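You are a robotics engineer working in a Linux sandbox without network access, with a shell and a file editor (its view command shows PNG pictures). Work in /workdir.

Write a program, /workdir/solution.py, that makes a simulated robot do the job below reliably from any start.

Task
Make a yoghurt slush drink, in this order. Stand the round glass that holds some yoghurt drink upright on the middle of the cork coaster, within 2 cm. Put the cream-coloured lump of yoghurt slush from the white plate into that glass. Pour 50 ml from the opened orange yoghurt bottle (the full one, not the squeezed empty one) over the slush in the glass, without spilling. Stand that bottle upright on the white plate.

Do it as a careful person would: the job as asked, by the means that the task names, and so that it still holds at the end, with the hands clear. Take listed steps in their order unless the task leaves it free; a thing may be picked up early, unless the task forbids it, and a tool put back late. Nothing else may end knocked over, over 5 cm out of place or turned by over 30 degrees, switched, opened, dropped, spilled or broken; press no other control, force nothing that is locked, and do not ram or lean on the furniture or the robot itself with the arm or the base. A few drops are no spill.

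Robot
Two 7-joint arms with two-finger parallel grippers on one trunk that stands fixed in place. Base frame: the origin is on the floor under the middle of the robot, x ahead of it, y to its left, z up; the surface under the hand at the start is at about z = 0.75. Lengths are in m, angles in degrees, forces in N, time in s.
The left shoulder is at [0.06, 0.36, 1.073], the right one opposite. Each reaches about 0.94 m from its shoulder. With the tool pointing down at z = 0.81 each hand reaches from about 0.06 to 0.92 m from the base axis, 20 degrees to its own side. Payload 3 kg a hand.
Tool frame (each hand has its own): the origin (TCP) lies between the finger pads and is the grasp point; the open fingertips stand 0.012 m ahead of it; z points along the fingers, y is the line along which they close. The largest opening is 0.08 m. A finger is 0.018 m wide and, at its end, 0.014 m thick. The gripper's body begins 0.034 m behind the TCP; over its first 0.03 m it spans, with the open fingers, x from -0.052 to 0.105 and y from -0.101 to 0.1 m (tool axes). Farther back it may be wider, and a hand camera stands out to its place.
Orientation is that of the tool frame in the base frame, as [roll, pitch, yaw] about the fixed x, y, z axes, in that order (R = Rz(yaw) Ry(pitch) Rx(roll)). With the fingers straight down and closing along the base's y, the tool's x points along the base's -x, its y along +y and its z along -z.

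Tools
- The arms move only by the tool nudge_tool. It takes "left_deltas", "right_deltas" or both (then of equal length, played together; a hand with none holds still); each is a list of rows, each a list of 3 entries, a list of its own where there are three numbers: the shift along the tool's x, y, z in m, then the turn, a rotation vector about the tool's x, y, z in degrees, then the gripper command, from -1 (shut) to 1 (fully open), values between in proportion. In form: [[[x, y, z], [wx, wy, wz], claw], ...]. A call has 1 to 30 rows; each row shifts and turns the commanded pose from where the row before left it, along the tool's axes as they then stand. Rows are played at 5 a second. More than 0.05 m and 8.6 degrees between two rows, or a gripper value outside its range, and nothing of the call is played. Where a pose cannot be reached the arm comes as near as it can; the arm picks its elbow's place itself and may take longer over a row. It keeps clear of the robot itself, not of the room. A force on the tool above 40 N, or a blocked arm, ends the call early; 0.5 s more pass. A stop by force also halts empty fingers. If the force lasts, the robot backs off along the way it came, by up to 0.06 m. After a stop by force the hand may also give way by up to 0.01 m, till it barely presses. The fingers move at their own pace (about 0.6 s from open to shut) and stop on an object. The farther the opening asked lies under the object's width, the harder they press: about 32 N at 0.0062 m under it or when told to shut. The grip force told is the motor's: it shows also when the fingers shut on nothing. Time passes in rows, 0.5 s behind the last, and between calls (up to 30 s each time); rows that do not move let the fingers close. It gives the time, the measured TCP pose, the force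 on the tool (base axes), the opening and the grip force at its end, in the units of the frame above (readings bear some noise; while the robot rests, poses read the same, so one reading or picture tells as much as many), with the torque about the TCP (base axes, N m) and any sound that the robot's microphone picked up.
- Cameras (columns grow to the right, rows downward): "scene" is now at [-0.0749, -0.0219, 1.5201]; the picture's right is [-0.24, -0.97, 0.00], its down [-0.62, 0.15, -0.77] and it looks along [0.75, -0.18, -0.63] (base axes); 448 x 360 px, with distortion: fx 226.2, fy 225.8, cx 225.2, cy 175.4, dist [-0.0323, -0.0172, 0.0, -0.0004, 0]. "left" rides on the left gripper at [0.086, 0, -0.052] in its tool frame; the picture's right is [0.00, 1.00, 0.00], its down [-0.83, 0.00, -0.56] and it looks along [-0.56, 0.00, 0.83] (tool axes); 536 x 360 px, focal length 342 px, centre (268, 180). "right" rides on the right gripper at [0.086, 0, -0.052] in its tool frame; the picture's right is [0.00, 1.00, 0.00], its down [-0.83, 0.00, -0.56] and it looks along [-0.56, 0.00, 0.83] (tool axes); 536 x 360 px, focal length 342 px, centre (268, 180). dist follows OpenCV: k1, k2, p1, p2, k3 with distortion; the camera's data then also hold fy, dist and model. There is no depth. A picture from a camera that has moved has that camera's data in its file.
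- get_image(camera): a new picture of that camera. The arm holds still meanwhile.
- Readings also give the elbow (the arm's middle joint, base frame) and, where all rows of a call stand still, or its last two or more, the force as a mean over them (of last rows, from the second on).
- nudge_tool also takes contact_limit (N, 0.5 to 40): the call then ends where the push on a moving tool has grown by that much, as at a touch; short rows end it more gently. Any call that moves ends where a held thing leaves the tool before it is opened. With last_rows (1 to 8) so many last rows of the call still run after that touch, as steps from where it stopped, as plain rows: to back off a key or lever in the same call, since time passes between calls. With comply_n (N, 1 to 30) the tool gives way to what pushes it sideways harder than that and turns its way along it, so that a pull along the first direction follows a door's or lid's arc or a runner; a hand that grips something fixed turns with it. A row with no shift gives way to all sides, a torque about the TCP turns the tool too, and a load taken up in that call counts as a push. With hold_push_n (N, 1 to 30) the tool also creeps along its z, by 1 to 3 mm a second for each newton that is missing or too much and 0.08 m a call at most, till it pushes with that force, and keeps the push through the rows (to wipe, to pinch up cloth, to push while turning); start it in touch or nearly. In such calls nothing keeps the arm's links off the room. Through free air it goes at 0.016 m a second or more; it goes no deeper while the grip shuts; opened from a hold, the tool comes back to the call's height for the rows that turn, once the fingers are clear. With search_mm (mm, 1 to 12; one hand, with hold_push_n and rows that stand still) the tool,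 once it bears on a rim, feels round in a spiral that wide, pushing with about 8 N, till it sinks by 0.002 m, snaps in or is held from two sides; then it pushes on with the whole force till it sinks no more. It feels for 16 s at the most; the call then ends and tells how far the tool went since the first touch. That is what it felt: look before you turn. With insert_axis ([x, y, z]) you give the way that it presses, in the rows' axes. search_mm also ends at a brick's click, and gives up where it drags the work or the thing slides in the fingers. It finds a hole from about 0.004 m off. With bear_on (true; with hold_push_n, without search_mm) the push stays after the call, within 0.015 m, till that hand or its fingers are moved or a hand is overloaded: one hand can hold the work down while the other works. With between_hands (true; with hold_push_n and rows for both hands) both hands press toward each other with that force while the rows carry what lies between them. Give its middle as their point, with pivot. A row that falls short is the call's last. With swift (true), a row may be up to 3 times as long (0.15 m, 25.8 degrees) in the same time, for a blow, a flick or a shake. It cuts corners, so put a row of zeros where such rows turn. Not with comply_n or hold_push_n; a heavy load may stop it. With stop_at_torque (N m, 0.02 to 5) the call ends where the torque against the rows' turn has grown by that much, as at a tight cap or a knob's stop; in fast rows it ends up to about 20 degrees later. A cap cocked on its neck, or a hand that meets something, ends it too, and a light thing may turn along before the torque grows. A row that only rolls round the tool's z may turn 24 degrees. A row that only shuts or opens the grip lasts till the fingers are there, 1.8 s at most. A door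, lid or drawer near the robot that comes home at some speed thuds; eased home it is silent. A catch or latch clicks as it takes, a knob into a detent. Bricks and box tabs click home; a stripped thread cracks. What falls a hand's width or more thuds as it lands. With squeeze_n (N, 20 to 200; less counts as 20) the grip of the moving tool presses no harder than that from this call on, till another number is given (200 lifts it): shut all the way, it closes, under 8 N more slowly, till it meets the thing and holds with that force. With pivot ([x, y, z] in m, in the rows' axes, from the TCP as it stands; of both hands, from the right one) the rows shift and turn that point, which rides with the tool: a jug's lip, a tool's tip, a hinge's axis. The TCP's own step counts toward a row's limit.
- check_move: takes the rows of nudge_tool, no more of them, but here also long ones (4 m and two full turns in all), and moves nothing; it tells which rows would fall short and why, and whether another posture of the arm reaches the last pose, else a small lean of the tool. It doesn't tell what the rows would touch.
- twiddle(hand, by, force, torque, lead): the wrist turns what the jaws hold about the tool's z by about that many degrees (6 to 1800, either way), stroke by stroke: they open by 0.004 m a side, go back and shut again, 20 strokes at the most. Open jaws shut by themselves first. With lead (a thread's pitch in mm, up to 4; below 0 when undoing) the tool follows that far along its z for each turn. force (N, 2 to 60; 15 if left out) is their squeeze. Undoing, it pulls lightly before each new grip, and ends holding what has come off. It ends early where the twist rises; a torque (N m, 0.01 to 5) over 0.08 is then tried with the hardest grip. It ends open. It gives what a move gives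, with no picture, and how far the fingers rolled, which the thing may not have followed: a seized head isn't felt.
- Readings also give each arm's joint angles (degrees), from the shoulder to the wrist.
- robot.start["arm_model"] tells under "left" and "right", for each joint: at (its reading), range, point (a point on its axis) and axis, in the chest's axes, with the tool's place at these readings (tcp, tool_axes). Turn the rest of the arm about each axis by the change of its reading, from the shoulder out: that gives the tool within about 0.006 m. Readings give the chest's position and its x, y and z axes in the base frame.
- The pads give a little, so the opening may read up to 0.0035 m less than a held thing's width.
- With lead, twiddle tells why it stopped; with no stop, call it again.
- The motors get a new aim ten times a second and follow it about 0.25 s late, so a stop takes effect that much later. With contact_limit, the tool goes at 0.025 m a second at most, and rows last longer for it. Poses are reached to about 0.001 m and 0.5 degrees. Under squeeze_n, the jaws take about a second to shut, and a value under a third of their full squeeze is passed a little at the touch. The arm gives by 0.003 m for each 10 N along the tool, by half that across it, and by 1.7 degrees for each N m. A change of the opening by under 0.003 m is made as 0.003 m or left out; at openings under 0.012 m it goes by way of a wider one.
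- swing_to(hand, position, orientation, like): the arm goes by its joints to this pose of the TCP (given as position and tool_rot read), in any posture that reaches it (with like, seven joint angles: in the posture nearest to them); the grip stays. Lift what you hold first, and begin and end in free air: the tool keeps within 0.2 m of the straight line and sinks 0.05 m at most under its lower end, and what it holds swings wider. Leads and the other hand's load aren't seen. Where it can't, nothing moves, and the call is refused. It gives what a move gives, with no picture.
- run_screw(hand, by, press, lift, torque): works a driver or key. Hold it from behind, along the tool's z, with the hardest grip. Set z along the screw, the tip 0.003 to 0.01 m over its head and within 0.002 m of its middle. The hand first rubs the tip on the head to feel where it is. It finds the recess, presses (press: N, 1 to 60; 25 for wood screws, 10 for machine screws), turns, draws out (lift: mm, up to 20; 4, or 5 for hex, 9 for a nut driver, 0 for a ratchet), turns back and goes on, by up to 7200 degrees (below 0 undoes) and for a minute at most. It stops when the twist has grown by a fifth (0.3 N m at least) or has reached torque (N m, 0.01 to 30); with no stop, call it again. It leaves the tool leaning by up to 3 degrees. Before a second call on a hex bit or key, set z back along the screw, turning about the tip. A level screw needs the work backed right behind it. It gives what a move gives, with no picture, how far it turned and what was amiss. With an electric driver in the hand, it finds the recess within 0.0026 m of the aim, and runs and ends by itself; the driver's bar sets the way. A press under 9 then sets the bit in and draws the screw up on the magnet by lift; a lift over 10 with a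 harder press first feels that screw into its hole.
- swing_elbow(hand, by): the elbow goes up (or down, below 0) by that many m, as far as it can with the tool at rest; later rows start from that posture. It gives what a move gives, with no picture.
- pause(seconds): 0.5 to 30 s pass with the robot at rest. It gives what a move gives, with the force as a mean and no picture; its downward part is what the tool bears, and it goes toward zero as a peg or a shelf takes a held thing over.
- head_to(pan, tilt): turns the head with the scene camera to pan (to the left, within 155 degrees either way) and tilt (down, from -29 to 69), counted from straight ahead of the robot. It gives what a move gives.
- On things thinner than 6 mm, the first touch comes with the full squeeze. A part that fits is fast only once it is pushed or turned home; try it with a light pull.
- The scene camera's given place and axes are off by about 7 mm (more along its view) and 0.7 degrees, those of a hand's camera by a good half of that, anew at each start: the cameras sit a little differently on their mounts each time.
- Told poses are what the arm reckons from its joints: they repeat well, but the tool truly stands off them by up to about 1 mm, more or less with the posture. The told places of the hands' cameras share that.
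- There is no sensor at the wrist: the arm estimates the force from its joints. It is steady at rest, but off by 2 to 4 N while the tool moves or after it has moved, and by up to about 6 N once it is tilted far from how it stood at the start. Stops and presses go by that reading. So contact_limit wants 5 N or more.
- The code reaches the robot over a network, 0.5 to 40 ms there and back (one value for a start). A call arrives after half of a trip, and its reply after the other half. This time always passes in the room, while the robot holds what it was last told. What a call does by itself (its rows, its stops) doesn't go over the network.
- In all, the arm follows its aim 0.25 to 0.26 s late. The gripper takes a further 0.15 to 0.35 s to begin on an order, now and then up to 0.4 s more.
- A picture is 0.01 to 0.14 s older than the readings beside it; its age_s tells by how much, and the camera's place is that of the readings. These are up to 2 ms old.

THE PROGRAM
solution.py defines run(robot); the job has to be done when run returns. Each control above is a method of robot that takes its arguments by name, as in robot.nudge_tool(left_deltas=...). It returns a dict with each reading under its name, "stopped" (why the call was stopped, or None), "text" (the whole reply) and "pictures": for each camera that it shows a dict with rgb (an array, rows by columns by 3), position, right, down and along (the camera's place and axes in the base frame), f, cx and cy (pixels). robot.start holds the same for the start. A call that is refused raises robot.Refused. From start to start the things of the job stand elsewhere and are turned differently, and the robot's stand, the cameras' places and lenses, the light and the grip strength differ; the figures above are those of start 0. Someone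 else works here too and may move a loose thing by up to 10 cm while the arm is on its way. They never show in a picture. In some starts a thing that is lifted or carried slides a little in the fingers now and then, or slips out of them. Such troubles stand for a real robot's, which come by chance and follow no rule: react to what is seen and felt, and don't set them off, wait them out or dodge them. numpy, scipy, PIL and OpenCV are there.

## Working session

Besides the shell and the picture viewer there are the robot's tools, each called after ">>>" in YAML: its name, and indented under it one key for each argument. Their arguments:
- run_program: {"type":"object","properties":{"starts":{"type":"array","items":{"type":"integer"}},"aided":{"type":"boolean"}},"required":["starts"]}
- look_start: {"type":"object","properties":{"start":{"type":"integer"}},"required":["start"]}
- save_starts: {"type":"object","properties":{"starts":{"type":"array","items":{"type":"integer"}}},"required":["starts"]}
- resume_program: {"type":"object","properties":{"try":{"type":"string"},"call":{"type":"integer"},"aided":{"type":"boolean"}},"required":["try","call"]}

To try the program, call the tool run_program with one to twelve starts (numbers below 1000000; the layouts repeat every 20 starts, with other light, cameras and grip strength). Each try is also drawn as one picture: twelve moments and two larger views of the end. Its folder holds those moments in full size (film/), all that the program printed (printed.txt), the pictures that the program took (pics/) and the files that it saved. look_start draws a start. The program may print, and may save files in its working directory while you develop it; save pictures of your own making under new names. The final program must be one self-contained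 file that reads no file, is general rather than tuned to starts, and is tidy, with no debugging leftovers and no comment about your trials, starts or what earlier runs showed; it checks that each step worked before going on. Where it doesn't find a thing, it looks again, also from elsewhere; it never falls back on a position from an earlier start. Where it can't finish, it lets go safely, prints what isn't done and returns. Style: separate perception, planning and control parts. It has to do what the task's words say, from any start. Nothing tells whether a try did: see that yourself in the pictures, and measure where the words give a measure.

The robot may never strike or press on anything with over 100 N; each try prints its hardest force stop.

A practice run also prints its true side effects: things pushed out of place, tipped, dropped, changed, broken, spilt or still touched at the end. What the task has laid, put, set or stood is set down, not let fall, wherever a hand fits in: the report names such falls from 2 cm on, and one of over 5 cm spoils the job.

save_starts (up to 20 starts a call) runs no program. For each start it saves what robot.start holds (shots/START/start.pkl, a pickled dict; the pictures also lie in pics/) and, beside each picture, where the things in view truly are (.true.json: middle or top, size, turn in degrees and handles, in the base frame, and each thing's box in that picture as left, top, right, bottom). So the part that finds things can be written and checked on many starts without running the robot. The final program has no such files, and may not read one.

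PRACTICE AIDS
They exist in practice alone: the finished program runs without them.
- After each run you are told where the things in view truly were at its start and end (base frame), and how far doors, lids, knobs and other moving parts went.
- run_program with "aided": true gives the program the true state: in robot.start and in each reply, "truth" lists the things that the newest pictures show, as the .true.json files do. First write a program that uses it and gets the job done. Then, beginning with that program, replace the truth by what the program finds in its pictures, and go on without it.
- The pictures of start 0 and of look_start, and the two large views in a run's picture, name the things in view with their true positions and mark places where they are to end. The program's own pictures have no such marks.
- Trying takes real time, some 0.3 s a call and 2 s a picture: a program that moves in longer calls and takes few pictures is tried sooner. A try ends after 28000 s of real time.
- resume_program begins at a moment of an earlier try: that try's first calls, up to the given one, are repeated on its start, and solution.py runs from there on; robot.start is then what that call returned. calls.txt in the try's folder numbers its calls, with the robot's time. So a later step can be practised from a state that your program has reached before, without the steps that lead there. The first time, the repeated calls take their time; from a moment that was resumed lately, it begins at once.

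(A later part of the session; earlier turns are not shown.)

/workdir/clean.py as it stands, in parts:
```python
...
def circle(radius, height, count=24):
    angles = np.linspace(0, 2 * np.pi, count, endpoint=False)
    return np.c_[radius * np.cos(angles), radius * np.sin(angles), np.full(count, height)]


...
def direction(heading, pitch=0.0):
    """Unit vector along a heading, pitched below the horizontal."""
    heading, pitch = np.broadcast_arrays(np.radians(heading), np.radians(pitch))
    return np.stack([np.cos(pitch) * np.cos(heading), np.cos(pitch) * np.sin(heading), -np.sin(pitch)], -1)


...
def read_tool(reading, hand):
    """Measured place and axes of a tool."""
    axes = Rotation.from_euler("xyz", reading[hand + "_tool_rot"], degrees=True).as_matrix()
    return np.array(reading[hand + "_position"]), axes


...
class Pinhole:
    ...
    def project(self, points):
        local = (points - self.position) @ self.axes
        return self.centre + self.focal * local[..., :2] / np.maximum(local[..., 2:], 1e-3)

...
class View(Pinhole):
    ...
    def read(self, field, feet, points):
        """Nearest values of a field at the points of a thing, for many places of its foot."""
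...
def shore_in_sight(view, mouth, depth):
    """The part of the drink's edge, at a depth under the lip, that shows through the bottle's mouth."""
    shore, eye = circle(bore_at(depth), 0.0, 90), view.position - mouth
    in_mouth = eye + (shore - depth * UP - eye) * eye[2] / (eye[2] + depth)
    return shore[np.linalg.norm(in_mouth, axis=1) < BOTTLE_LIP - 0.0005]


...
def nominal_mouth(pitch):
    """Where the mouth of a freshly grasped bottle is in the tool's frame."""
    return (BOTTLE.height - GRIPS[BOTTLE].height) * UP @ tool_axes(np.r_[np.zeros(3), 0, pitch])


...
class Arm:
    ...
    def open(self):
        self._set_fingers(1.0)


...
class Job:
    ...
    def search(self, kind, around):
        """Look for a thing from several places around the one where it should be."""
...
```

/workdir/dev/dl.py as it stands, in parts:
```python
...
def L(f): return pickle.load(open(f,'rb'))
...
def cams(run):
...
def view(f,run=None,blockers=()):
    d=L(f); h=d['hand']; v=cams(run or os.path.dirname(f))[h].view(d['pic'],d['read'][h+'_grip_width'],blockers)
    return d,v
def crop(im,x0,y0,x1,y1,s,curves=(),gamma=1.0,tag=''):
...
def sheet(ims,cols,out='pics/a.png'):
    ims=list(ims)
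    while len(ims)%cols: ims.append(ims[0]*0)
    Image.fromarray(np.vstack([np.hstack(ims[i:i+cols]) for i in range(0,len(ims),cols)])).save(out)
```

>>> run_program:
  starts: [209,206,200,202,203,204,205,207]

```text
start 209: the program ran to its end; ended at 207 s after 126 calls; force stops 0; side effects: none; picture: runs/032_start209/film.png
truly, at the start (base frame, m): round glass middle [0.802, -0.059, 0.796], turned -90.0 degrees; coaster middle [0.473, 0.099, 0.753], turned -56.0 degrees; lump of yoghurt slush middle [0.44, -0.13, 0.777], turned -90.0 degrees; opened yoghurt bottle middle [0.661, 0.357, 0.799], turned 57.0 degrees; side plate middle [0.44, -0.13, 0.76], turned -90.0 degrees; lid middle [0.685, 0.55, 0.981], turned -78.0 degrees; syrup pump middle [0.868, 0.295, 0.959], slid to -0.0 (shut 0.0, open 0.013); mug middle [0.52, 0.345, 0.797], turned 110.0 degrees; green ice cream ball middle [0.618, -0.288, 0.779], turned -90.0 degrees; green ice cream ball middle [0.581, -0.288, 0.779], turned -50.0 degrees; tall glass middle [0.54, 0.45, 0.825], turned -90.0 degrees; blue ice cream ball middle [0.637, -0.321, 0.779], turned -130.0 degrees; blue ice cream ball middle [0.563, -0.32, 0.779], turned -10.0 degrees; green ice cream ball middle [0.6, -0.295, 0.767], turned 70.0 degrees; green ice cream ball middle [0.618, -0.352, 0.779], turned -170.0 degrees; small bowl middle [0.6, -0.32, 0.773], turned -90.0 degrees
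truly, at the end (base frame, m): round glass middle [0.475, 0.098, 0.802], turned -59.0 degrees; coaster middle [0.473, 0.099, 0.753], turned -56.0 degrees; lump of yoghurt slush middle [0.472, 0.093, 0.782], turned -21.0 degrees; opened yoghurt bottle middle [0.437, -0.133, 0.805], turned -176.0 degrees; side plate middle [0.44, -0.13, 0.76], turned -90.0 degrees; paper straw middle [0.495, 0.58, 0.858], turned 145.0 degrees; paper straw middle [0.542, 0.582, 0.858], turned 48.0 degrees; paper straw middle [0.548, 0.571, 0.858], turned 15.0 degrees; paper straw middle [0.55, 0.557, 0.858], turned -14.0 degrees; lid middle [0.685, 0.55, 0.981], turned -78.0 degrees; pint glass middle [0.52, 0.561, 0.825], turned -90.0 degrees; tall glass middle [0.54, 0.45, 0.825], turned -90.0 degrees
truly, parts that move: syrup pump slides from 0 (shut) to 13 (open) mm: -0 at the start, -0 to -0 on the way, -0 at the end; cold key of the frother slides from 0 (shut) to 2 (open) mm: -0 at the start, -0 to -0 on the way, -0 at the end; hot key of the frother slides from 0 (shut) to 2 (open) mm: -0 at the start, -0 to -0 on the way, -0 at the end
Done; 50 ml were poured.

start 206: the program ran to its end; ended at 266 s after 148 calls; force stops 0; side effects: none; picture: runs/032_start206/film.png
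truly, at the start (base frame, m): round glass middle [0.802, -0.109, 0.796], turned -90.0 degrees; coaster middle [0.368, 0.17, 0.753], turned -121.0 degrees; lump of yoghurt slush middle [0.44, -0.18, 0.777], turned -90.0 degrees; opened yoghurt bottle middle [0.779, 0.166, 0.799], turned 56.0 degrees; side plate middle [0.44, -0.18, 0.76], turned -90.0 degrees; syrup pump middle [0.868, 0.245, 0.959], slid to -0.0 (shut 0.0, open 0.013); lid middle [0.685, 0.5, 0.981], turned -78.0 degrees; green ice cream ball middle [0.618, -0.338, 0.779], turned -90.0 degrees; green ice cream ball middle [0.581, -0.338, 0.779], turned -50.0 degrees; foil lid of the white yoghurt bottle middle [0.829, 0.01, 0.846]; blue ice cream ball middle [0.637, -0.371, 0.779], turned -130.0 degrees; blue ice cream ball middle [0.563, -0.37, 0.779], turned -10.0 degrees; green ice cream ball middle [0.6, -0.345, 0.767], turned 70.0 degrees; small bowl middle [0.6, -0.37, 0.773], turned -90.0 degrees; green ice cream ball middle [0.621, -0.358, 0.767], turned 30.0 degrees; green ice cream ball middle [0.618, -0.402, 0.779], turned -170.0 degrees
truly, at the end (base frame, m): round glass middle [0.376, 0.169, 0.802], turned -41.0 degrees; coaster middle [0.368, 0.17, 0.753], turned -121.0 degrees; lump of yoghurt slush middle [0.381, 0.169, 0.793], turned -160.0 degrees; opened yoghurt bottle middle [0.44, -0.179, 0.805], turned 177.0 degrees; side plate middle [0.44, -0.18, 0.76], turned -90.0 degrees; paper straw middle [0.495, 0.53, 0.858], turned 145.0 degrees; paper straw middle [0.542, 0.532, 0.858], turned 48.0 degrees; paper straw middle [0.548, 0.521, 0.858], turned 15.0 degrees; paper straw middle [0.55, 0.507, 0.858], turned -14.0 degrees; lid middle [0.685, 0.5, 0.981], turned -78.0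 degrees; pint glass middle [0.52, 0.511, 0.825], turned -90.0 degrees
truly, parts that move: syrup pump slides from 0 (shut) to 13 (open) mm: -0 at the start, -0 to -0 on the way, -0 at the end; blender drive turns from 0 (shut) to 180 (open) degrees: -0 at the start, -0 to -0 on the way, -0 at the end; kitchen scale tare button slides from 0 (shut) to 2 (open) mm: -0 at the start, -0 to -0 on the way, -0 at the end; cold key of the frother slides from 0 (shut) to 2 (open) mm: -0 at the start, -0 to -0 on the way, -0 at the end
Taking another grip: no clear way was found to work with the opened bottle.
Done; 52 ml were poured.

start 200: the program ran to its end; ended at 216 s after 128 calls; force stops 0; side effects: none; picture: runs/032_start200/film.png
truly, at the start (base frame, m): round glass middle [0.852, -0.159, 0.796], turned -90.0 degrees; coaster middle [0.58, 0.002, 0.753], turned 48.0 degrees; lump of yoghurt slush middle [0.49, -0.23, 0.777], turned -90.0 degrees; opened yoghurt bottle middle [0.754, 0.256, 0.799], turned -10.0 degrees; side plate middle [0.49, -0.23, 0.76], turned -90.0 degrees; green ice cream ball middle [0.631, -0.388, 0.779], turned -50.0 degrees; blue ice cream ball middle [0.613, -0.42, 0.779], turned -10.0 degrees; mug middle [0.57, 0.245, 0.797], turned 110.0 degrees; green ice cream ball middle [0.668, -0.388, 0.779], turned -90.0 degrees; blue ice cream ball middle [0.63, -0.408, 0.767], turned 110.0 degrees; green ice cream ball middle [0.65, -0.395, 0.767], turned 70.0 degrees; small bowl middle [0.65, -0.42, 0.773], turned -90.0 degrees; green ice cream ball middle [0.628, -0.433, 0.767], turned 150.0 degrees; green ice cream ball middle [0.65, -0.421, 0.767], turned -90.0 degrees; green ice cream ball middle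 [0.671, -0.408, 0.767], turned 30.0 degrees; blue ice cream ball middle [0.687, -0.421, 0.779], turned -130.0 degrees
truly, at the end (base frame, m): round glass middle [0.585, -0.003, 0.802], turned -58.0 degrees; coaster middle [0.58, 0.002, 0.753], turned 48.0 degrees; lump of yoghurt slush middle [0.591, 0.0, 0.793], turned -103.0 degrees; opened yoghurt bottle middle [0.492, -0.23, 0.805], turned -100.0 degrees; side plate middle [0.49, -0.23, 0.76], turned -90.0 degrees; paper straw middle [0.592, 0.482, 0.858], turned 48.0 degrees; paper straw middle [0.598, 0.471, 0.858], turned 15.0 degrees; paper straw middle [0.6, 0.457, 0.858], turned -14.0 degrees; lid middle [0.735, 0.45, 0.981], turned -78.0 degrees; pint glass middle [0.569, 0.461, 0.825], turned -90.0 degrees
truly, parts that move: syrup pump slides from 0 (shut) to 13 (open) mm: -0 at the start, -0 to -0 on the way, -0 at the end; cold key of the frother slides from 0 (shut) to 2 (open) mm: -0 at the start, -0 to -0 on the way, -0 at the end; hot key of the frother slides from 0 (shut) to 2 (open) mm: -0 at the start, -0 to -0 on the way, -0 at the end
Not done: pour 50 ml (0 ml were measured).

start 202: the program ran to its end; ended at 209 s after 128 calls; force stops 0; side effects: none; picture: runs/032_start202/film.png
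truly, at the start (base frame, m): round glass middle [0.802, -0.159, 0.796], turned -90.0 degrees; coaster middle [0.565, 0.09, 0.753], turned -61.0 degrees; lump of yoghurt slush middle [0.44, -0.23, 0.777], turned -90.0 degrees; opened yoghurt bottle middle [0.706, -0.084, 0.799], turned 86.0 degrees; side plate middle [0.44, -0.23, 0.76], turned -90.0 degrees; lid middle [0.685, 0.45, 0.981], turned -78.0 degrees; syrup pump middle [0.868, 0.195, 0.959], slid to -0.0 (shut 0.0, open 0.013); mug middle [0.52, 0.245, 0.797], turned 110.0 degrees; tall glass middle [0.54, 0.35, 0.825], turned -90.0 degrees; paper straw middle [0.522, 0.431, 0.858], turned -84.0 degrees; paper straw middle [0.535, 0.435, 0.858], turned -50.0 degrees; paper straw middle [0.547, 0.449, 0.858], turned -26.0 degrees; green ice cream ball middle [0.581, -0.388, 0.779], turned -50.0 degrees; paper straw middle [0.55, 0.457, 0.858], turned -14.0 degrees; blue ice cream ball middle [0.563, -0.42, 0.779], turned -10.0 degrees; green ice cream ball middle [0.618, -0.388, 0.779], turned -90.0 degrees
truly, at the end (base frame, m): round glass middle [0.562, 0.093, 0.802], turned -61.0 degrees; coaster middle [0.565, 0.09, 0.753], turned -61.0 degrees; opened yoghurt bottle middle [0.44, -0.231, 0.805], turned 11.0 degrees; side plate middle [0.44, -0.23, 0.76], turned -90.0 degrees; paper straw middle [0.495, 0.48, 0.858], turned 145.0 degrees; paper straw middle [0.542, 0.482, 0.858], turned 48.0 degrees; paper straw middle [0.548, 0.471, 0.858], turned 15.0 degrees; paper straw middle [0.522, 0.431, 0.858], turned -84.0 degrees; paper straw middle [0.535, 0.435, 0.858], turned -50.0 degrees; paper straw middle [0.55, 0.457, 0.858], turned -14.0 degrees; paper straw middle [0.547, 0.449, 0.858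], turned -26.0 degrees; lid middle [0.685, 0.45, 0.981], turned -78.0 degrees; pint glass middle [0.519, 0.461, 0.825], turned -90.0 degrees
truly, parts that move: syrup pump slides from 0 (shut) to 13 (open) mm: -0 at the start, -0 to -0 on the way, -0 at the end; cold key of the frother slides from 0 (shut) to 2 (open) mm: -0 at the start, -0 to -0 on the way, -0 at the end
Done; 54 ml were poured.

start 203: the program ran to its end; ended at 240 s after 144 calls; force stops 0; side effects: none; picture: runs/032_start203/film.png
truly, at the start (base frame, m): round glass middle [0.852, -0.109, 0.796], turned -90.0 degrees; coaster middle [0.746, 0.036, 0.753], turned 170.0 degrees; lump of yoghurt slush middle [0.49, -0.18, 0.777], turned -90.0 degrees; opened yoghurt bottle middle [0.514, 0.131, 0.799], turned 5.0 degrees; side plate middle [0.49, -0.18, 0.76], turned -90.0 degrees; blue ice cream ball middle [0.613, -0.37, 0.779], turned -10.0 degrees; green ice cream ball middle [0.631, -0.338, 0.779], turned -50.0 degrees; blue ice cream ball middle [0.63, -0.358, 0.767], turned 110.0 degrees; mug middle [0.57, 0.295, 0.797], turned 110.0 degrees; green ice cream ball middle [0.628, -0.383, 0.767], turned 150.0 degrees; green ice cream ball middle [0.668, -0.338, 0.779], turned -90.0 degrees; small bowl middle [0.65, -0.37, 0.773], turned -90.0 degrees; green ice cream ball middle [0.65, -0.345, 0.767], turned 70.0 degrees; bar spoon middle [0.525, -0.46, 0.754], turned 88.0 degrees; green ice cream ball middle [0.65, -0.37, 0.767], turned -90.0 degrees; green ice cream ball middle [0.668, -0.402, 0.779], turned -170.0 degrees
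truly, at the end (base frame, m): round glass middle [0.764, 0.041, 0.802], turned -73.0 degrees; coaster middle [0.746, 0.036, 0.753], turned 170.0 degrees; lump of yoghurt slush middle [0.765, 0.043, 0.793], turned -64.0 degrees; opened yoghurt bottle middle [0.491, -0.181, 0.805], turned -85.0 degrees; side plate middle [0.49, -0.18, 0.76], turned -90.0 degrees; paper straw middle [0.545, 0.53, 0.858], turned 145.0 degrees; paper straw middle [0.572, 0.481, 0.858], turned -84.0 degrees; paper straw middle [0.592, 0.532, 0.858], turned 48.0 degrees; paper straw middle [0.585, 0.485, 0.858], turned -50.0 degrees; paper straw middle [0.598, 0.521, 0.858], turned 15.0 degrees; paper straw middle [0.6, 0.507, 0.858], turned -14.0 degrees; lid middle [0.735, 0.5, 0.981], turned -78.0 degrees; pint glass middle [0.569, 0.511, 0.825], turned -90.0 degrees
truly, parts that move: syrup pump slides from 0 (shut) to 13 (open) mm: -0 at the start, -0 to -0 on the way, -0 at the end; cold key of the frother slides from 0 (shut) to 2 (open) mm: -0 at the start, -0 to -0 on the way, -0 at the end
Done; 52 ml were poured.

start 204: the program ran to its end; ended at 225 s after 139 calls; force stops 0; side effects: none; picture: runs/032_start204/film.png
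truly, at the start (base frame, m): round glass middle [0.802, -0.009, 0.796], turned -90.0 degrees; coaster middle [0.649, -0.069, 0.753], turned 41.0 degrees; lump of yoghurt slush middle [0.44, -0.08, 0.777], turned -90.0 degrees; opened yoghurt bottle middle [0.617, 0.128, 0.799], turned 119.0 degrees; side plate middle [0.44, -0.08, 0.76], turned -90.0 degrees; blue ice cream ball middle [0.563, -0.27, 0.779], turned -10.0 degrees; green ice cream ball middle [0.581, -0.238, 0.779], turned -50.0 degrees; blue ice cream ball middle [0.58, -0.258, 0.767], turned 110.0 degrees; green ice cream ball middle [0.618, -0.238, 0.779], turned -90.0 degrees; green ice cream ball middle [0.578, -0.283, 0.767], turned 150.0 degrees; small bowl middle [0.6, -0.27, 0.773], turned -90.0 degrees; green ice cream ball middle [0.6, -0.245, 0.767], turned 70.0 degrees; green ice cream ball middle [0.6, -0.27, 0.767], turned -90.0 degrees; green ice cream ball middle [0.618, -0.302, 0.779], turned -170.0 degrees; green ice cream ball middle [0.599, -0.295, 0.767], turned -50.0 degrees; blue ice cream ball middle [0.637, -0.271, 0.779], turned -130.0 degrees
truly, at the end (base frame, m): round glass middle [0.655, -0.073, 0.802], turned -93.0 degrees; coaster middle [0.649, -0.069, 0.753], turned 41.0 degrees; opened yoghurt bottle middle [0.44, -0.079, 0.805], turned 44.0 degrees; side plate middle [0.44, -0.08, 0.76], turned -90.0 degrees; lid middle [0.685, 0.6, 0.981], turned -78.0 degrees; paper straw middle [0.542, 0.632, 0.858], turned 48.0 degrees; paper straw middle [0.548, 0.621, 0.858], turned 15.0 degrees; pint glass middle [0.519, 0.611, 0.825], turned -90.0 degrees; tall glass middle [0.54, 0.5, 0.825], turned -90.0 degrees
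truly, parts that move: syrup pump slides from 0 (shut) to 13 (open) mm: -0 at the start, -0 to -0 on the way, -0 at the end
Done; 53 ml were poured.

start 205: the program ran to its end; ended at 192 s after 125 calls; force stops 0; side effects: none; picture: runs/032_start205/film.png
truly, at the start (base frame, m): round glass middle [0.802, -0.059, 0.796], turned -90.0 degrees; coaster middle [0.658, -0.002, 0.753], turned 41.0 degrees; lump of yoghurt slush middle [0.44, -0.13, 0.777], turned -90.0 degrees; opened yoghurt bottle middle [0.703, 0.109, 0.799], turned -171.0 degrees; side plate middle [0.44, -0.13, 0.76], turned -90.0 degrees; mug middle [0.52, 0.345, 0.797], turned 110.0 degrees; tall glass middle [0.54, 0.45, 0.825], turned -90.0 degrees; green ice cream ball middle [0.581, -0.288, 0.779], turned -50.0 degrees; blue ice cream ball middle [0.563, -0.32, 0.779], turned -10.0 degrees; green ice cream ball middle [0.618, -0.288, 0.779], turned -90.0 degrees; lid middle [0.685, 0.55, 0.981], turned -78.0 degrees; blue ice cream ball middle [0.637, -0.321, 0.779], turned -130.0 degrees; green ice cream ball middle [0.618, -0.352, 0.779], turned -170.0 degrees; small bowl middle [0.6, -0.32, 0.773], turned -90.0 degrees; syrup pump middle [0.868, 0.295, 0.959], slid to -0.0 (shut 0.0, open 0.013); blue ice cream ball middle [0.58, -0.308, 0.767], turned 110.0 degrees
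truly, at the end (base frame, m): round glass middle [0.66, -0.006, 0.802], turned -73.0 degrees; coaster middle [0.658, -0.002, 0.753], turned 41.0 degrees; opened yoghurt bottle middle [0.439, -0.131, 0.805], turned 145.0 degrees; side plate middle [0.44, -0.13, 0.76], turned -90.0 degrees; paper straw middle [0.495, 0.58, 0.858], turned 145.0 degrees; paper straw middle [0.542, 0.582, 0.858], turned 48.0 degrees; lid middle [0.685, 0.55, 0.981], turned -78.0 degrees; paper straw middle [0.548, 0.571, 0.858], turned 15.0 degrees; paper straw middle [0.55, 0.557, 0.858], turned -14.0 degrees; pint glass middle [0.519, 0.561, 0.825], turned -90.0 degrees; tall glass middle [0.54, 0.45, 0.825], turned -90.0 degrees
truly, parts that move: syrup pump slides from 0 (shut) to 13 (open) mm: -0 at the start, -0 to -0 on the way, -0 at the end; cold key of the frother slides from 0 (shut) to 2 (open) mm: -0 at the start, -0 to -0 on the way, -0 at the end
Done; 56 ml were poured.

start 207: the program ran to its end; ended at 236 s after 142 calls; force stops 0; side effects: none; picture: runs/032_start207/film.png
truly, at the start (base frame, m): round glass middle [0.802, -0.009, 0.796], turned -90.0 degrees; coaster middle [0.556, 0.094, 0.753], turned -130.0 degrees; lump of yoghurt slush middle [0.44, -0.08, 0.777], turned -90.0 degrees; opened yoghurt bottle middle [0.744, 0.119, 0.799], turned -90.0 degrees; side plate middle [0.44, -0.08, 0.76], turned -90.0 degrees; syrup pump middle [0.868, 0.345, 0.959], slid to -0.0 (shut 0.0, open 0.013); lid middle [0.685, 0.6, 0.981], turned -78.0 degrees; mug middle [0.52, 0.395, 0.797], turned 110.0 degrees; tall glass middle [0.54, 0.5, 0.825], turned -90.0 degrees; paper straw middle [0.522, 0.581, 0.858], turned -84.0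 degrees; paper straw middle [0.535, 0.585, 0.858], turned -50.0 degrees; milk carton middle [0.685, 0.6, 0.866], turned -78.0 degrees; crumpled foil lid middle [0.701, 0.232, 0.753], turned -38.0 degrees; paper straw middle [0.55, 0.607, 0.858], turned -14.0 degrees; green ice cream ball middle [0.618, -0.238, 0.779], turned -90.0 degrees; frother lid middle [0.86, 0.51, 0.898], turned -90.0 degrees
truly, at the end (base frame, m): round glass middle [0.559, 0.091, 0.802], turned -76.0 degrees; coaster middle [0.556, 0.094, 0.753], turned -130.0 degrees; opened yoghurt bottle middle [0.441, -0.08, 0.805], turned -150.0 degrees; side plate middle [0.44, -0.08, 0.76], turned -90.0 degrees; paper straw middle [0.495, 0.63, 0.858], turned 145.0 degrees; paper straw middle [0.522, 0.581, 0.858], turned -84.0 degrees; paper straw middle [0.535, 0.585, 0.858], turned -50.0 degrees; lid middle [0.685, 0.6, 0.981], turned -78.0 degrees; paper straw middle [0.542, 0.632, 0.858], turned 48.0 degrees; paper straw middle [0.55, 0.607, 0.858], turned -14.0 degrees; paper straw middle [0.548, 0.621, 0.858], turned 15.0 degrees; pint glass middle [0.519, 0.611, 0.825], turned -90.0 degrees; tall glass middle [0.54, 0.5, 0.825], turned -90.0 degrees
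truly, parts that move: syrup pump slides from 0 (shut) to 13 (open) mm: -0 at the start, -0 to -0 on the way, -0 at the end
Done; 52 ml were poured.
```

```bash
cd /workdir; for s in 209 206 200 202 203 204 205 207; do echo == $s; grep "MEASURE" runs/032_start$s/log.txt; done; grep "TOP\|FAIL" /tmp/s3.txt; tail -1 /tmp/s3.txt
```

```text
== 209
MEASURE p22 gauge 7.5 fill 103.2 tilt 66.8
MEASURE p27 shows_slush True
MEASURE p31 find_mouth [0.548 0.057 0.921]
MEASURE p31 mouth [-0.086  0.119  2.689] 1.1s
MEASURE p33 find_level 0.046000000000000006
MEASURE p39 shows_sloshing False
== 206
MEASURE p22 gauge 6.7 fill 104.2 tilt 66.4
MEASURE p27 shows_slush True
MEASURE p31 find_mouth [0.377 0.087 0.923]
MEASURE p31 mouth [0.387 0.003 1.761] 1.0s
MEASURE p33 find_level 0.047
MEASURE p41 shows_sloshing False
== 200
MEASURE p22 gauge 7.3 fill 103.4 tilt 66.7
MEASURE p27 shows_slush True
MEASURE p31 find_mouth [ 0.524 -0.062  0.924]
MEASURE p31 mouth [ 1.202  0.71  -0.223] 1.0s
MEASURE p33 find_level None
MEASURE p39 shows_sloshing False
== 202
MEASURE p22 gauge 6.9 fill 104.0 tilt 66.5
MEASURE p27 shows_slush True
MEASURE p31 find_mouth [0.478 0.095 0.921]
MEASURE p31 mouth [ 0.139 -0.994  1.801] 1.0s
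MEASURE p33 find_level 0.049
MEASURE p39 shows_sloshing False
== 203
MEASURE p22 gauge 6.9 fill 104.0 tilt 66.5
MEASURE p27 shows_slush True
MEASURE p31 find_mouth [ 0.705 -0.018  0.921]
MEASURE p31 mouth [0.177 0.689 3.463] 1.0s
MEASURE p33 find_level 0.047
MEASURE p39 shows_sloshing True
MEASURE p41 shows_sloshing False
== 204
MEASURE p22 gauge 7.7 fill 102.9 tilt 66.9
MEASURE p27 shows_slush True
MEASURE p31 find_mouth [0.613 0.003 0.922]
MEASURE p31 mouth [ 0.046 -1.116  0.057] 1.0s
MEASURE p33 find_level 0.049
MEASURE p39 shows_sloshing True
MEASURE p41 shows_sloshing False
== 205
MEASURE p22 gauge 6.9 fill 104.0 tilt 66.5
MEASURE p27 shows_slush True
MEASURE p31 find_mouth [0.598 0.052 0.92 ]
MEASURE p31 mouth [-1.713  1.062  2.681] 1.0s
MEASURE p33 find_level 0.051000000000000004
MEASURE p39 shows_sloshing False
== 207
MEASURE p22 gauge 7.5 fill 103.2 tilt 66.8
MEASURE p27 shows_slush True
MEASURE p31 find_mouth [0.476 0.114 0.919]
MEASURE p31 mouth [-0.595 -0.045  3.591] 0.9s
MEASURE p33 find_level 0.048
MEASURE p39 shows_sloshing True
MEASURE p41 shows_sloshing False
79 19 017_start27 opened bottle [0.89 0.17] t186 cpu13 miss0 TOP ('ope', 'l', 2.3, [-330, 70]) 
99 19 018_start71 opened bottle [0.76 0.13] t156 cpu10 miss0  ('gla', 'r', 1.3, [210, 103]) 
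```

```bash
cd /workdir; grep -v "plans " runs/032_start203/log.txt | cut -c1-170 | sed -n '20,200p'
```

```text
    t41.3 r n4 [0.5998, -0.2192, 1.1997] w 0.0799 F [2.6, 2.6, -0.3] q [0, 4, 14, 93, 1, 90, 14] 
    t44.9 r n15 [0.3598, -0.5599, 1.2018] w 0.0799 F [-0.2, 3.8, 1.5] q [-17, -37, -12, 133, -8, 83, -26] 
world {'glass': (array([ 0.853, -0.111,  0.75 ]), ''), 'coaster': (array([0.746, 0.035, 0.75 ]), ''), 'plate': (array([ 0.491, -0.181,  0.75 ]), ''), 'opened bottle': (ar
PLAN right (1.55, [[225.0, 103.0], [240.0, 103.0]], 'z', array([1.2  , 1.014, 1.014])) 03:15:44
    t62.5 r n24 [0.8342, -0.1299, 1.0124] w 0.0799 F [-0.9, 1.6, -0.8] q [11, 51, 9, 52, -2, 69, -28] 
  p16 spot glass 0.015 (1.0, array([ 0.853, -0.109,  0.75 ]), '')
    t64.2 r n6 [0.8458, -0.1169, 0.8747] w 0.0799 F [-1.0, 2.7, 1.4] q [11, 60, 9, 57, -2, 52, -30] 
  p17 spot glass 0.012 (0.68, array([ 0.848, -0.111,  0.75 ]), '')
    t67.2 r n12 [0.8525, -0.1089, 0.8281] w 0.0799 F [-1.6, 2.5, 1.8] q [12, 69, 9, 48, -2, 52, -29] 
    t68.9 r n3 [0.8526, -0.1091, 0.8281] w 0.0726 F [-1.5, 2.6, 1.9] q [12, 69, 9, 48, -2, 52, -29] 
    t71.5 r n5 [0.8526, -0.1092, 0.8674] w 0.0726 F [-1.0, 1.3, -2.9] q [12, 64, 9, 50, -2, 54, -29] 
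PLAN right (1.39, [[240.0, 103.0]], 'z', array([0.92 , 0.92 , 0.899])) 03:16:02
    t73.3 r n6 [0.8522, -0.1082, 0.9206] w 0.0726 F [-0.1, 1.6, -2.5] q [12, 60, 9, 50, -2, 59, -28] 
    t76.0 r n11 [0.7464, 0.0361, 0.9195] w 0.0726 F [0.0, 0.1, -1.8] q [20, 49, 13, 71, -4, 49, -30] 
    t77.3 r n4 [0.7464, 0.0345, 0.8986] w 0.0726 F [-0.1, 1.8, -0.4] q [20, 51, 13, 72, -4, 48, -30] 
  p18 spot coaster 0.015 (0.97, array([0.747, 0.037, 0.75 ]), '')
    t78.7 r n4 [0.7459, 0.0371, 0.8745] w 0.0726 F [-1.6, 2.1, 0.0] q [20, 53, 13, 71, -5, 46, -30] 
  p19 spot coaster 0.012 (1.0, array([0.746, 0.036, 0.75 ]), '')
    t84.2 r n27 [0.7475, 0.037, 0.8338] w 0.0726 F [-1.7, 2.0, 1.3] q [20, 57, 13, 70, -5, 43, -30] stopped in row 25 (right hand): the force on the tool changed by as mu
    t85.5 r n3 [0.7474, 0.0371, 0.8338] w 0.0799 F [-1.5, 2.0, 1.0] q [20, 57, 13, 70, -5, 43, -30] 
    t87.6 r n3 [0.741, 0.0273, 0.8802] w 0.0799 F [-0.3, 1.9, -0.7] q [19, 50, 13, 75, -4, 44, -30] 
    t89.3 r n6 [0.7337, 0.0145, 1.0201] w 0.0799 F [1.4, 1.4, -1.1] q [19, 40, 14, 70, -4, 62, -30] 
  p20 spot glass 0.015 (1.0, array([0.747, 0.038, 0.756]), '')
  p21 spot coaster 0.015 (0.52, array([0.747, 0.038, 0.75 ]), '')
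PLAN right (0.08, [[255.0, 107.0]], 'z', array([1.02 , 0.943, 0.943])) 03:16:34
    t92.1 r n10 [0.5074, 0.107, 0.9426] w 0.0799 F [1.6, 1.5, 1.6] q [22, 22, 24, 117, 0, 29, -32] 
MEASURE p22 gauge 6.9 fill 104.0 tilt 66.5
PLAN right (0.33, [[225.0, 90.0], [225.0, 90.0]], 'z', array([0.943, 0.958, 0.958])) 03:16:42
    t96.8 r n12 [0.4722, -0.1988, 0.9564] w 0.0799 F [-0.4, 2.0, 0.2] q [8, -8, 13, 146, 3, 41, -26] 
  p23 spot lump of slush 0.015 (1.0, array([ 0.49 , -0.18 ,  0.756]), '')
    t98.4 r n5 [0.4901, -0.1803, 0.8293] w 0.0799 F [-0.5, 1.6, 0.2] q [9, 14, 12, 144, -8, 23, -16] 
  p24 spot lump of slush 0.012 (0.95, array([ 0.49 , -0.18 ,  0.756]), '')
    t101.6 r n13 [0.4899, -0.1805, 0.7826] w 0.0799 F [-0.3, 1.8, 1.3] q [12, 22, 9, 142, -12, 17, -13] 
    t104.1 r n3 [0.4898, -0.1803, 0.7828] w 0.0564 F [0.3, 1.7, 1.3] q [12, 22, 9, 142, -12, 16, -13] 
    t106.6 r n5 [0.4891, -0.1806, 0.8216] w 0.0564 F [-0.8, 2.6, -1.4] q [10, 15, 12, 144, -9, 22, -16] 
PLAN right (0.18, [[225.0, 90.0]], 'z', array([0.822, 0.963, 0.963])) 03:16:59
    t111.4 r n21 [0.7436, 0.0355, 0.9659] w 0.0564 F [-1.1, 1.8, -1.2] q [24, 56, 12, 48, -10, 76, -12] 
  p25 spot glass 0.015 (0.96, array([0.747, 0.037, 0.756]), '')
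    t113.0 r n5 [0.7471, 0.0373, 0.9123] w 0.0564 F [0.2, 1.8, -0.5] q [24, 60, 12, 48, -10, 72, -11] 
  p26 spot glass 0.012 (1.0, array([0.747, 0.037, 0.756]), '')
    t118.8 r n26 [0.748, 0.0372, 0.8633] w 0.0564 F [1.0, 1.9, 2.2] q [25, 64, 11, 48, -11, 69, -12] 
    t120.1 r n3 [0.7476, 0.0372, 0.8642] w 0.0799 F [0.6, 1.6, 2.7] q [25, 64, 11, 48, -11, 69, -12] 
    t122.2 r n3 [0.7474, 0.0379, 0.8927] w 0.0799 F [-0.5, 2.2, -0.5] q [25, 62, 11, 47, -10, 72, -11] 
    t123.5 r n4 [0.7443, 0.0344, 0.9632] w 0.0799 F [-0.2, 2.1, -0.7] q [24, 56, 12, 48, -10, 76, -12] 
PLAN right (0.02, [[225.0, 90.0]], 'z', array([0.963, 1.008, 1.008])) 03:18:05
    t124.8 r n3 [0.7281, 0.0177, 1.0076] w 0.0799 F [0.7, 1.4, -1.3] q [23, 47, 12, 57, -9, 76, -12] 
  p27 spot glass 0.015 (0.51, array([0.761, 0.045, 0.756]), '')
MEASURE p27 shows_slush True
PLAN right (0.2, [[165.0, 90.0]], 'z', array([1.008, 1.2  , 1.2  ])) 03:18:51
    t133.2 r n26 [0.3606, -0.5598, 1.2001] w 0.0799 F [0.0, 3.2, 0.9] q [-14, -37, -15, 134, -9, 83, -10] 
PLAN left (0.91, [[60.0, 38.0], [45.0, 38.0], [-30.0, 38.0]], 'z', array([1.2  , 0.967, 0.967])) 03:20:33
    t140.9 l n26 [0.4592, 0.035, 0.9669] w 0.0799 F [1.5, -2.9, 0.8] q [39, 16, 16, 119, -50, 81, -40] 
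  p28 spot opened bottle 0.015 (1.0, array([0.514, 0.13 , 0.75 ]), '')
    t142.5 l n5 [0.503, 0.1085, 0.8785] w 0.0799 F [0.0, -3.9, -0.1] q [34, 22, 11, 125, -60, 69, -34] 
  p29 spot opened bottle 0.012 (0.78, array([0.514, 0.13 , 0.75 ]), '')
    t146.1 l n15 [0.5137, 0.1294, 0.8286] w 0.0799 F [0.5, -3.3, -0.5] q [34, 27, 6, 125, -64, 63, -30] 
    t149.2 l n3 [0.5137, 0.1293, 0.8286] w 0.0424 F [0.6, -3.3, -0.2] q [35, 27, 6, 125, -64, 63, -30] 
    t151.8 l n5 [0.5144, 0.1301, 0.8682] w 0.0424 F [2.2, -4.0, -3.3] q [34, 22, 7, 126, -62, 66, -34] 
PLAN left (0.7, [[45.0, 38.0], [-30.0, 38.0]], 'z', array([0.868, 0.954, 0.954])) 03:23:46
    t155.4 l n15 [0.6997, -0.0178, 0.954] w 0.0424 F [0.8, -2.6, -3.6] q [36, 43, 8, 80, -63, 71, -64] 
  p30 spot glass 0.015 (1.0, array([0.764, 0.043, 0.756]), '')
    t157.0 l n5 [0.7021, -0.0194, 0.904] w 0.0424 F [0.7, -1.8, -2.1] q [36, 48, 7, 79, -64, 68, -60] 
MEASURE p31 find_mouth [ 0.705 -0.018  0.921]
MEASURE p31 mouth [0.177 0.689 3.463] 1.0s
  p32 spot glass 0.012 (0.96, array([0.765, 0.041, 0.756]), '')
    t162.3 l n6 [0.7309, 0.0107, 0.9017] w 0.0424 F [1.1, -2.8, 0.1] q [25, 47, 13, 78, -52, 60, -73] 
    t167.4 l n23 [0.7341, 0.0132, 0.8762] w 0.0424 F [-1.2, 0.0, -0.3] q [5, 61, 34, 60, -17, 70, -104] 
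    t174.5 l n18 [0.7001, -0.0212, 0.9058] w 0.0424 F [1.4, -2.2, -2.7] q [37, 47, 6, 79, -63, 68, -61] 
MEASURE p33 find_level 0.047
PLAN left (0.24, [[-30.0, 38.0]], 'z', array([0.906, 0.899, 0.899])) 03:29:29
    t183.9 l n20 [0.4913, -0.1822, 0.8977] w 0.0424 F [0.1, -0.4, -2.7] q [42, 31, 10, 108, -118, 22, -52] 
  p34 spot plate 0.015 (1.0, array([ 0.49, -0.18,  0.75]), '')
    t185.3 l n4 [0.491, -0.1804, 0.8742] w 0.0424 F [-0.4, 0.8, -1.3] q [41, 34, 10, 108, -122, 22, -48] 
  p35 spot plate 0.012 (1.0, array([ 0.49, -0.18,  0.75]), '')
    t190.6 l n27 [0.4899, -0.1802, 0.8349] w 0.0424 F [-1.2, -0.4, -0.6] q [41, 38, 11, 106, -127, 25, -43] stopped in row 24 (left hand): the force on the tool changed b
    t192.1 l n3 [0.4899, -0.1802, 0.8349] w 0.0799 F [-1.2, -0.5, -0.8] q [41, 38, 11, 106, -127, 25, -43] 
    t194.4 l n4 [0.4694, -0.1686, 0.8859] w 0.0799 F [-1.0, -1.1, -2.0] q [42, 29, 10, 113, -121, 23, -48] 
    t195.9 l n5 [0.3961, -0.1256, 0.9729] w 0.0799 F [0.5, -2.1, -1.7] q [43, 8, 12, 130, -111, 22, -53] 
  p36 spot opened bottle 0.015 (0.94, array([ 0.492, -0.182,  0.756]), '')
  p37 spot plate 0.015 (1.0, array([ 0.491, -0.181,  0.75 ]), '')
PLAN left (0.28, [[120.0, 90.0]], 'z', array([0.973, 0.963, 0.963])) 03:31:32
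    t199.9 l n16 [0.5799, -0.0407, 0.9685] w 0.0799 F [0.7, -2.3, -1.3] q [35, 25, 10, 101, -36, 59, -71] 
    t203.6 l n16 [0.7619, 0.0457, 0.963] w 0.0799 F [-0.7, -0.8, -1.2] q [21, 49, 5, 61, -3, 70, -35] 
  p38 spot glass 0.015 (1.0, array([0.765, 0.041, 0.756]), '')
MEASURE p39 shows_sloshing True
    t212.2 l n3 [0.7618, 0.0457, 0.9634] w 0.0 F [-0.7, -0.7, -0.8] q [21, 48, 5, 61, -3, 70, -35] 
    t214.7 l n5 [0.7644, 0.0417, 0.8634] w 0.0 F [-0.1, -1.5, 0.1] q [22, 56, 4, 62, -4, 62, -34] 
    t217.6 l n12 [0.7648, 0.0415, 0.818] w 0.0 F [0.5, -0.6, -0.1] q [22, 61, 4, 61, -5, 58, -33] 
    t224.8 l n11 [0.7648, 0.0402, 0.8295] w 0.0 F [0.2, -0.7, -1.4] q [22, 60, 4, 61, -5, 59, -34] 
    t226.2 l n4 [0.7646, 0.0419, 0.9125] w 0.0 F [0.1, 0.1, -1.1] q [21, 52, 5, 62, -4, 66, -34] 
    t227.3 l n3 [0.7631, 0.0443, 0.9636] w 0.0 F [-0.1, -1.3, -0.2] q [21, 49, 5, 60, -4, 71, -34] 
    t229.4 l n3 [0.763, 0.0442, 0.9634] w 0.0799 F [-0.4, -1.2, -0.2] q [21, 49, 5, 60, -4, 71, -34] 
PLAN left (0.04, [[120.0, 90.0]], 'z', array([0.963, 0.963, 0.963])) 03:34:08
  p40 spot glass 0.015 (1.0, array([0.765, 0.041, 0.756]), '')
MEASURE p41 shows_sloshing False
PLAN left (0.19, [[165.0, 90.0]], 'z', array([0.963, 1.2  , 1.2  ])) 03:34:15
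    t239.7 l n25 [0.3588, 0.5595, 1.2003] w 0.0799 F [1.3, -0.3, -0.8] q [-8, -39, -19, 134, -12, 84, -36] 
```

```bash
cd /workdir; cat dev/dl.py; ls runs/032_start203 runs/032_start203/film | head -80; grep -n "" runs/032_start203/calls.txt | sed -n '70,100p' | cut -c1-150
```

```text
import sys; sys.path.insert(0,'/workdir'); sys.path.insert(0,'/workdir/dev')
import pickle,glob,os,numpy as np,cv2
from PIL import Image
import clean as S
np.set_printoptions(precision=4,suppress=True,linewidth=200)
def L(f): return pickle.load(open(f,'rb'))
_C={}
def cams(run):
    if run not in _C:
        f=f'{run}/cams.pkl'; st=L(f'{run}/start.pkl'); out={h:S.HandCamera(st,h) for h in S.HANDS}
        if os.path.exists(f):
            for h,(g,p,a) in L(f).items(): out[h].gains=g; out[h].mount=S.Pinhole(p,a,st['pictures'][h])
        else:
            ds=[L(x) for x in sorted(glob.glob(f'{run}/p[0-9][0-9].pkl'))[:15]]
            for h in S.HANDS: out[h].calibrate([d['pic'] for d in ds if d['hand']==h])
            pickle.dump({h:(c.gains,c.mount.position,c.mount.axes) for h,c in out.items()},open(f,'wb'))
        _C[run]=out
    return _C[run]
def view(f,run=None,blockers=()):
    d=L(f); h=d['hand']; v=cams(run or os.path.dirname(f))[h].view(d['pic'],d['read'][h+'_grip_width'],blockers)
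    return d,v
def crop(im,x0,y0,x1,y1,s,curves=(),gamma=1.0,tag=''):
    im=np.ascontiguousarray(im[y0:y1,x0:x1]); 
    if im.ndim==2: im=np.repeat(im[...,None],3,2)
    im=(255*(np.clip(im,0,255)/255.)**gamma).astype(np.uint8); im=cv2.resize(im,None,fx=s,fy=s,interpolation=cv2.INTER_CUBIC)
    for px,col in curves:
        for p in (px-[x0,y0]+0.5)*s-0.5:
            if np.isfinite(p).all() and abs(p).max()<5000: cv2.circle(im,(int(round(p[0])),int(round(p[1]))),1,col,-1)
    cv2.putText(im,tag,(2,12),0,0.42,(255,0,0),1)
    return im
def sheet(ims,cols,out='pics/a.png'):
    ims=list(ims)
    while len(ims)%cols: ims.append(ims[0]*0)
    Image.fromarray(np.vstack([np.hstack(ims[i:i+cols]) for i in range(0,len(ims),cols)])).save(out)
runs/032_start203:
calls.txt
film
film.png
log.txt
p01.pkl
p02.pkl
p03.pkl
p04.pkl
p05.pkl
p06.pkl
p07.pkl
p08.pkl
p09.pkl
p10.pkl
p11.pkl
p12.pkl
p13.pkl
p14.pkl
p15.pkl
p16.pkl
p17.pkl
p18.pkl
p19.pkl
p20.pkl
p21.pkl
p22.pkl
p23.pkl
p24.pkl
p25.pkl
p26.pkl
p27.pkl
p28.pkl
p29.pkl
p30.pkl
p31.pkl
p32.pkl
p33.pkl
p34.pkl
p35.pkl
p36.pkl
p37.pkl
p38.pkl
p39.pkl
p40.pkl
p41.pkl
pics
printed.txt
solution.py
start.pkl
world.pkl

runs/032_start203/film:
00_0s.png
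01_17s.png
02_33s.png
03_57s.png
04_76s.png
05_89s.png
06_111s.png
07_127s.png
08_150s.png
09_184s.png
10_206s.png
11_240s.png
70:70 105.1 s pause
71:71 106.6 s nudge_tool
72:72 106.7 s check_move
73:73 111.4 s nudge_tool
74:74 111.4 s get_image
75:75 113.0 s nudge_tool
76:76 113.0 s get_image
77:77 118.8 s nudge_tool
78:78 120.1 s nudge_tool
79:79 121.1 s pause
80:80 122.2 s nudge_tool
81:81 123.5 s nudge_tool
82:82 123.7 s check_move
83:83 124.8 s nudge_tool
84:84 124.8 s get_image
85:85 127.5 s check_move
86:86 133.2 s nudge_tool
87:87 135.2 s check_move
88:88 140.9 s nudge_tool
89:89 140.9 s get_image
90:90 142.5 s nudge_tool
91:91 142.5 s get_image
92:92 146.1 s nudge_tool
93:93 149.2 s nudge_tool
94:94 150.2 s pause
95:95 151.8 s nudge_tool
96:96 151.9 s check_move
97:97 155.4 s nudge_tool
98:98 155.4 s get_image
99:99 157.0 s nudge_tool
100:100 159.5 s pause
```

```bash
cd /workdir; for d in runs/03[12]_start* runs/02*_start*; do [ -f $d/log.txt ] && echo $d $(grep "spot glass 0.015" $d/log.txt | sed 's/.*array(\[\([^]]*\)\]).*/[\1]/' | tr -d '\n' | tr -s ' ' | sed 's/, 0.756//g; s/, 0.75 //g') $(grep -c "sloshing True" $d/log.txt); done
```

```text
runs/031_start101 [ 0.851, -0.109][0.349, 0.136][0.349, 0.136][0.349, 0.136][0.351, 0.135][0.352, 0.134] 0
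runs/031_start106 [ 0.802, -0.109][0.37 , 0.168][0.37 , 0.168][0.37 , 0.165][0.37 , 0.166] 0
runs/031_start109 [ 0.801, -0.06 ][0.472, 0.098][0.473, 0.099][0.473, 0.098][0.473, 0.098][0.474, 0.098] 0
runs/031_start113 [ 0.802, -0.107][0.554, 0.023][0.555, 0.022][0.561, 0.023][0.566, 0.02 ][0.566, 0.02 ][0.566, 0.021] 0
runs/031_start116 [ 0.801, -0.108][ 0.63 , -0.149][ 0.632, -0.15 ][ 0.632, -0.15 ][ 0.635, -0.153][ 0.635, -0.153][ 0.635, -0.153] 0
runs/031_start118 [ 0.802, -0.009][0.294, 0.119][0.293, 0.118][0.294, 0.117][0.296, 0.114][0.297, 0.115][0.297, 0.116] 0
runs/032_start200 [ 0.851, -0.159][0.578, 0.002][0.579, 0.003][0.581, 0.003][ 0.586, -0. ][ 0.586, -0.001] 0
runs/032_start202 [ 0.803, -0.16 ][0.568, 0.089][0.566, 0.09 ][0.563, 0.094][0.565, 0.094][0.564, 0.093] 0
runs/032_start203 [ 0.853, -0.109][0.747, 0.038][0.747, 0.037][0.761, 0.045][0.764, 0.043][0.765, 0.041][0.765, 0.041] 1
runs/032_start204 [ 0.803, -0.009][ 0.65 , -0.07 ][ 0.65 , -0.07 ][ 0.65 , -0.071][ 0.656, -0.073][ 0.656, -0.074][ 0.656, -0.074] 1
runs/032_start205 [ 0.801, -0.059][ 0.656, -0.004][ 0.657, -0.004][ 0.657, -0.005][ 0.66 , -0.007][ 0.659, -0.006] 0
runs/032_start206 [ 0.802, -0.109][0.368, 0.168][0.369, 0.168][0.372, 0.172][0.376, 0.172][0.375, 0.169] 0
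runs/032_start207 [ 0.803, -0.009][0.556, 0.095][0.556, 0.094][0.557, 0.094][0.558, 0.092][0.559, 0.091][0.559, 0.091] 1
runs/032_start209 [ 0.801, -0.059][0.471, 0.098][0.472, 0.099][0.474, 0.1 ][0.474, 0.1 ][0.475, 0.099] 0
runs/020_start26 [0.9, 0.6][1.2, 1.2][0.9, 1.5][0.9, 0.9][ 1.2, -4.5] 0
runs/020_start29 [-0.3, -0.5][-0.7, 0.1][-0.8, 0.2][ 0.2, -0.7][0.6, 0.1] 0
runs/020_start33 [1., 2.][0.5, 2.1][-0.6, 2.2][-0.4, 2.5][ 0.9, -0.4] 0
runs/020_start36 [-0.9, -0.1][-1.3, -0.2][-0.6, -1.5][-0.5, -2.2] 0
runs/021_start26 0
runs/022_start26 0
runs/023_start26 0
runs/024_start26 0
runs/025_start26 0
runs/026_start29 0
runs/027_start29 0
runs/028_start29 0
runs/029_start29 0
```

```bash
cd /workdir; cat > dev/r6.py <<'E'
from dl import *
import re
ims=[]
for run in sorted(glob.glob('runs/032_start*'))+sys.argv[1:]:
    log=open(run+'/log.txt').read()
    m=re.search(r'MEASURE p(\d+) find_level (\S+)',log); n=int(m.group(1))
    mo=np.array(re.findall(r'MEASURE p\d+ mouth \[([^\]]*)\]',log)[-1].split(),float)/1e3
    d=L(f'{run}/p{n:02d}.pkl'); h=d['hand']; v=cams(run)[h].view(d['pic'],None)
    p,a=S.read_tool(d['read'],h); hd=np.degrees(np.arctan2(a[0,1],-a[1,1])); pt=np.degrees(np.arctan2(-a[2,2],a[:,2]@S.direction(hd)))
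    mouth=p+a@(S.nominal_mouth(round(pt))+mo)
    c=v.project(mouth).astype(int); dep=None if m.group(2)=='None' else float(m.group(2))
    cur=[(v.project(mouth+S.circle(S.BOTTLE_LIP,0,40)),(255,0,0))]
    dd=dep or 0.047
    cur.append((v.project(mouth-dd*S.UP+S.shore_in_sight(v,mouth,dd))[::3],(0,0,255)))
    y0=min(max(c[1]-90,0),360-200)
    ims.append(crop(d['pic']['rgb'],c[0]-100,y0,c[0]+100,y0+200,2,cur,tag=f'{run[-3:]} {dep} pt{pt:.0f}'))
sheet(ims,4)
E
python dev/r6.py; grep -h "spot coaster 0.015" runs/03*/log.txt | sed 's/.*0.015 (\([0-9.]*\).*/\1/' | tr '\n' ' '
```

```text
1.0 0.62 1.0 1.0 1.0 1.0 1.0 1.0 1.0 1.0 0.97 0.44 1.0 1.0 1.0 1.0 0.97 0.52 1.0 1.0 1.0 1.0 1.0 1.0 1.0 1.0 1.0 1.0 
```

View /workdir/pics/a.png

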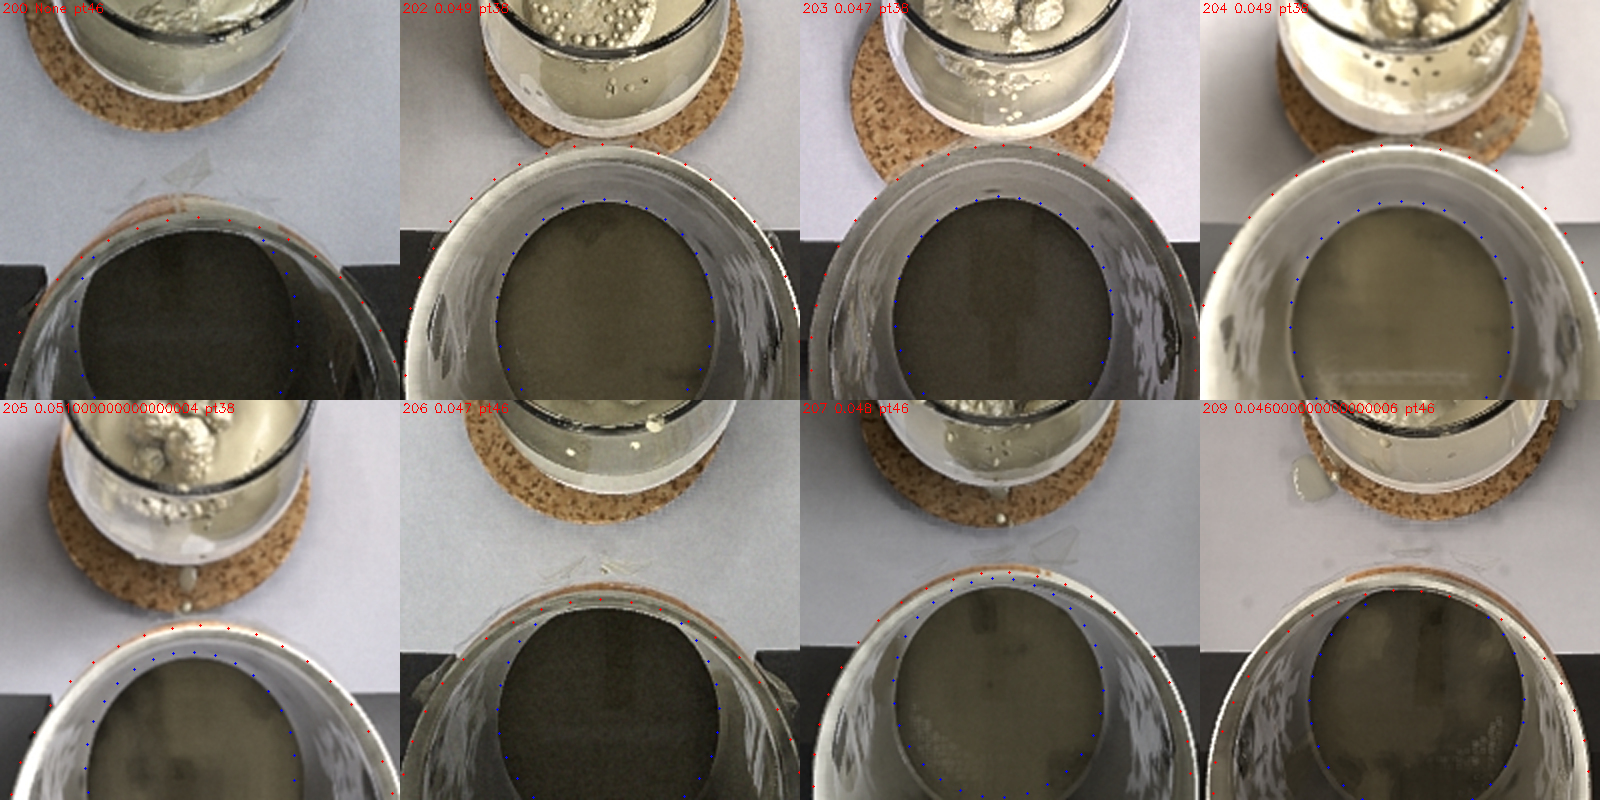

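```bash
cd /workdir; cat > dev/r7.py <<'E'
from dl import *
ims=[]
for s in sys.argv[1:]:
    run=glob.glob(f'runs/*_start{s}')[-1]
    for n in (26,27,30,32,33,38):
        d=L(f'{run}/p{n:02d}.pkl'); h=d['hand']; v=cams(run)[h].view(d['pic'],None)
        c=v.project(d['feet']['coaster']+[0,0,0.03]).astype(int)
        y0=min(max(c[1]-130,0),360-260); x0=min(max(c[0]-130,0),536-260)
        ims.append(crop(d['pic']['rgb'],x0,y0,x0+260,y0+260,1,tag=f'{s} p{n}'))
sheet(ims,6)
E
python dev/r7.py 204 209 205 207
```

```text
(no output)
```

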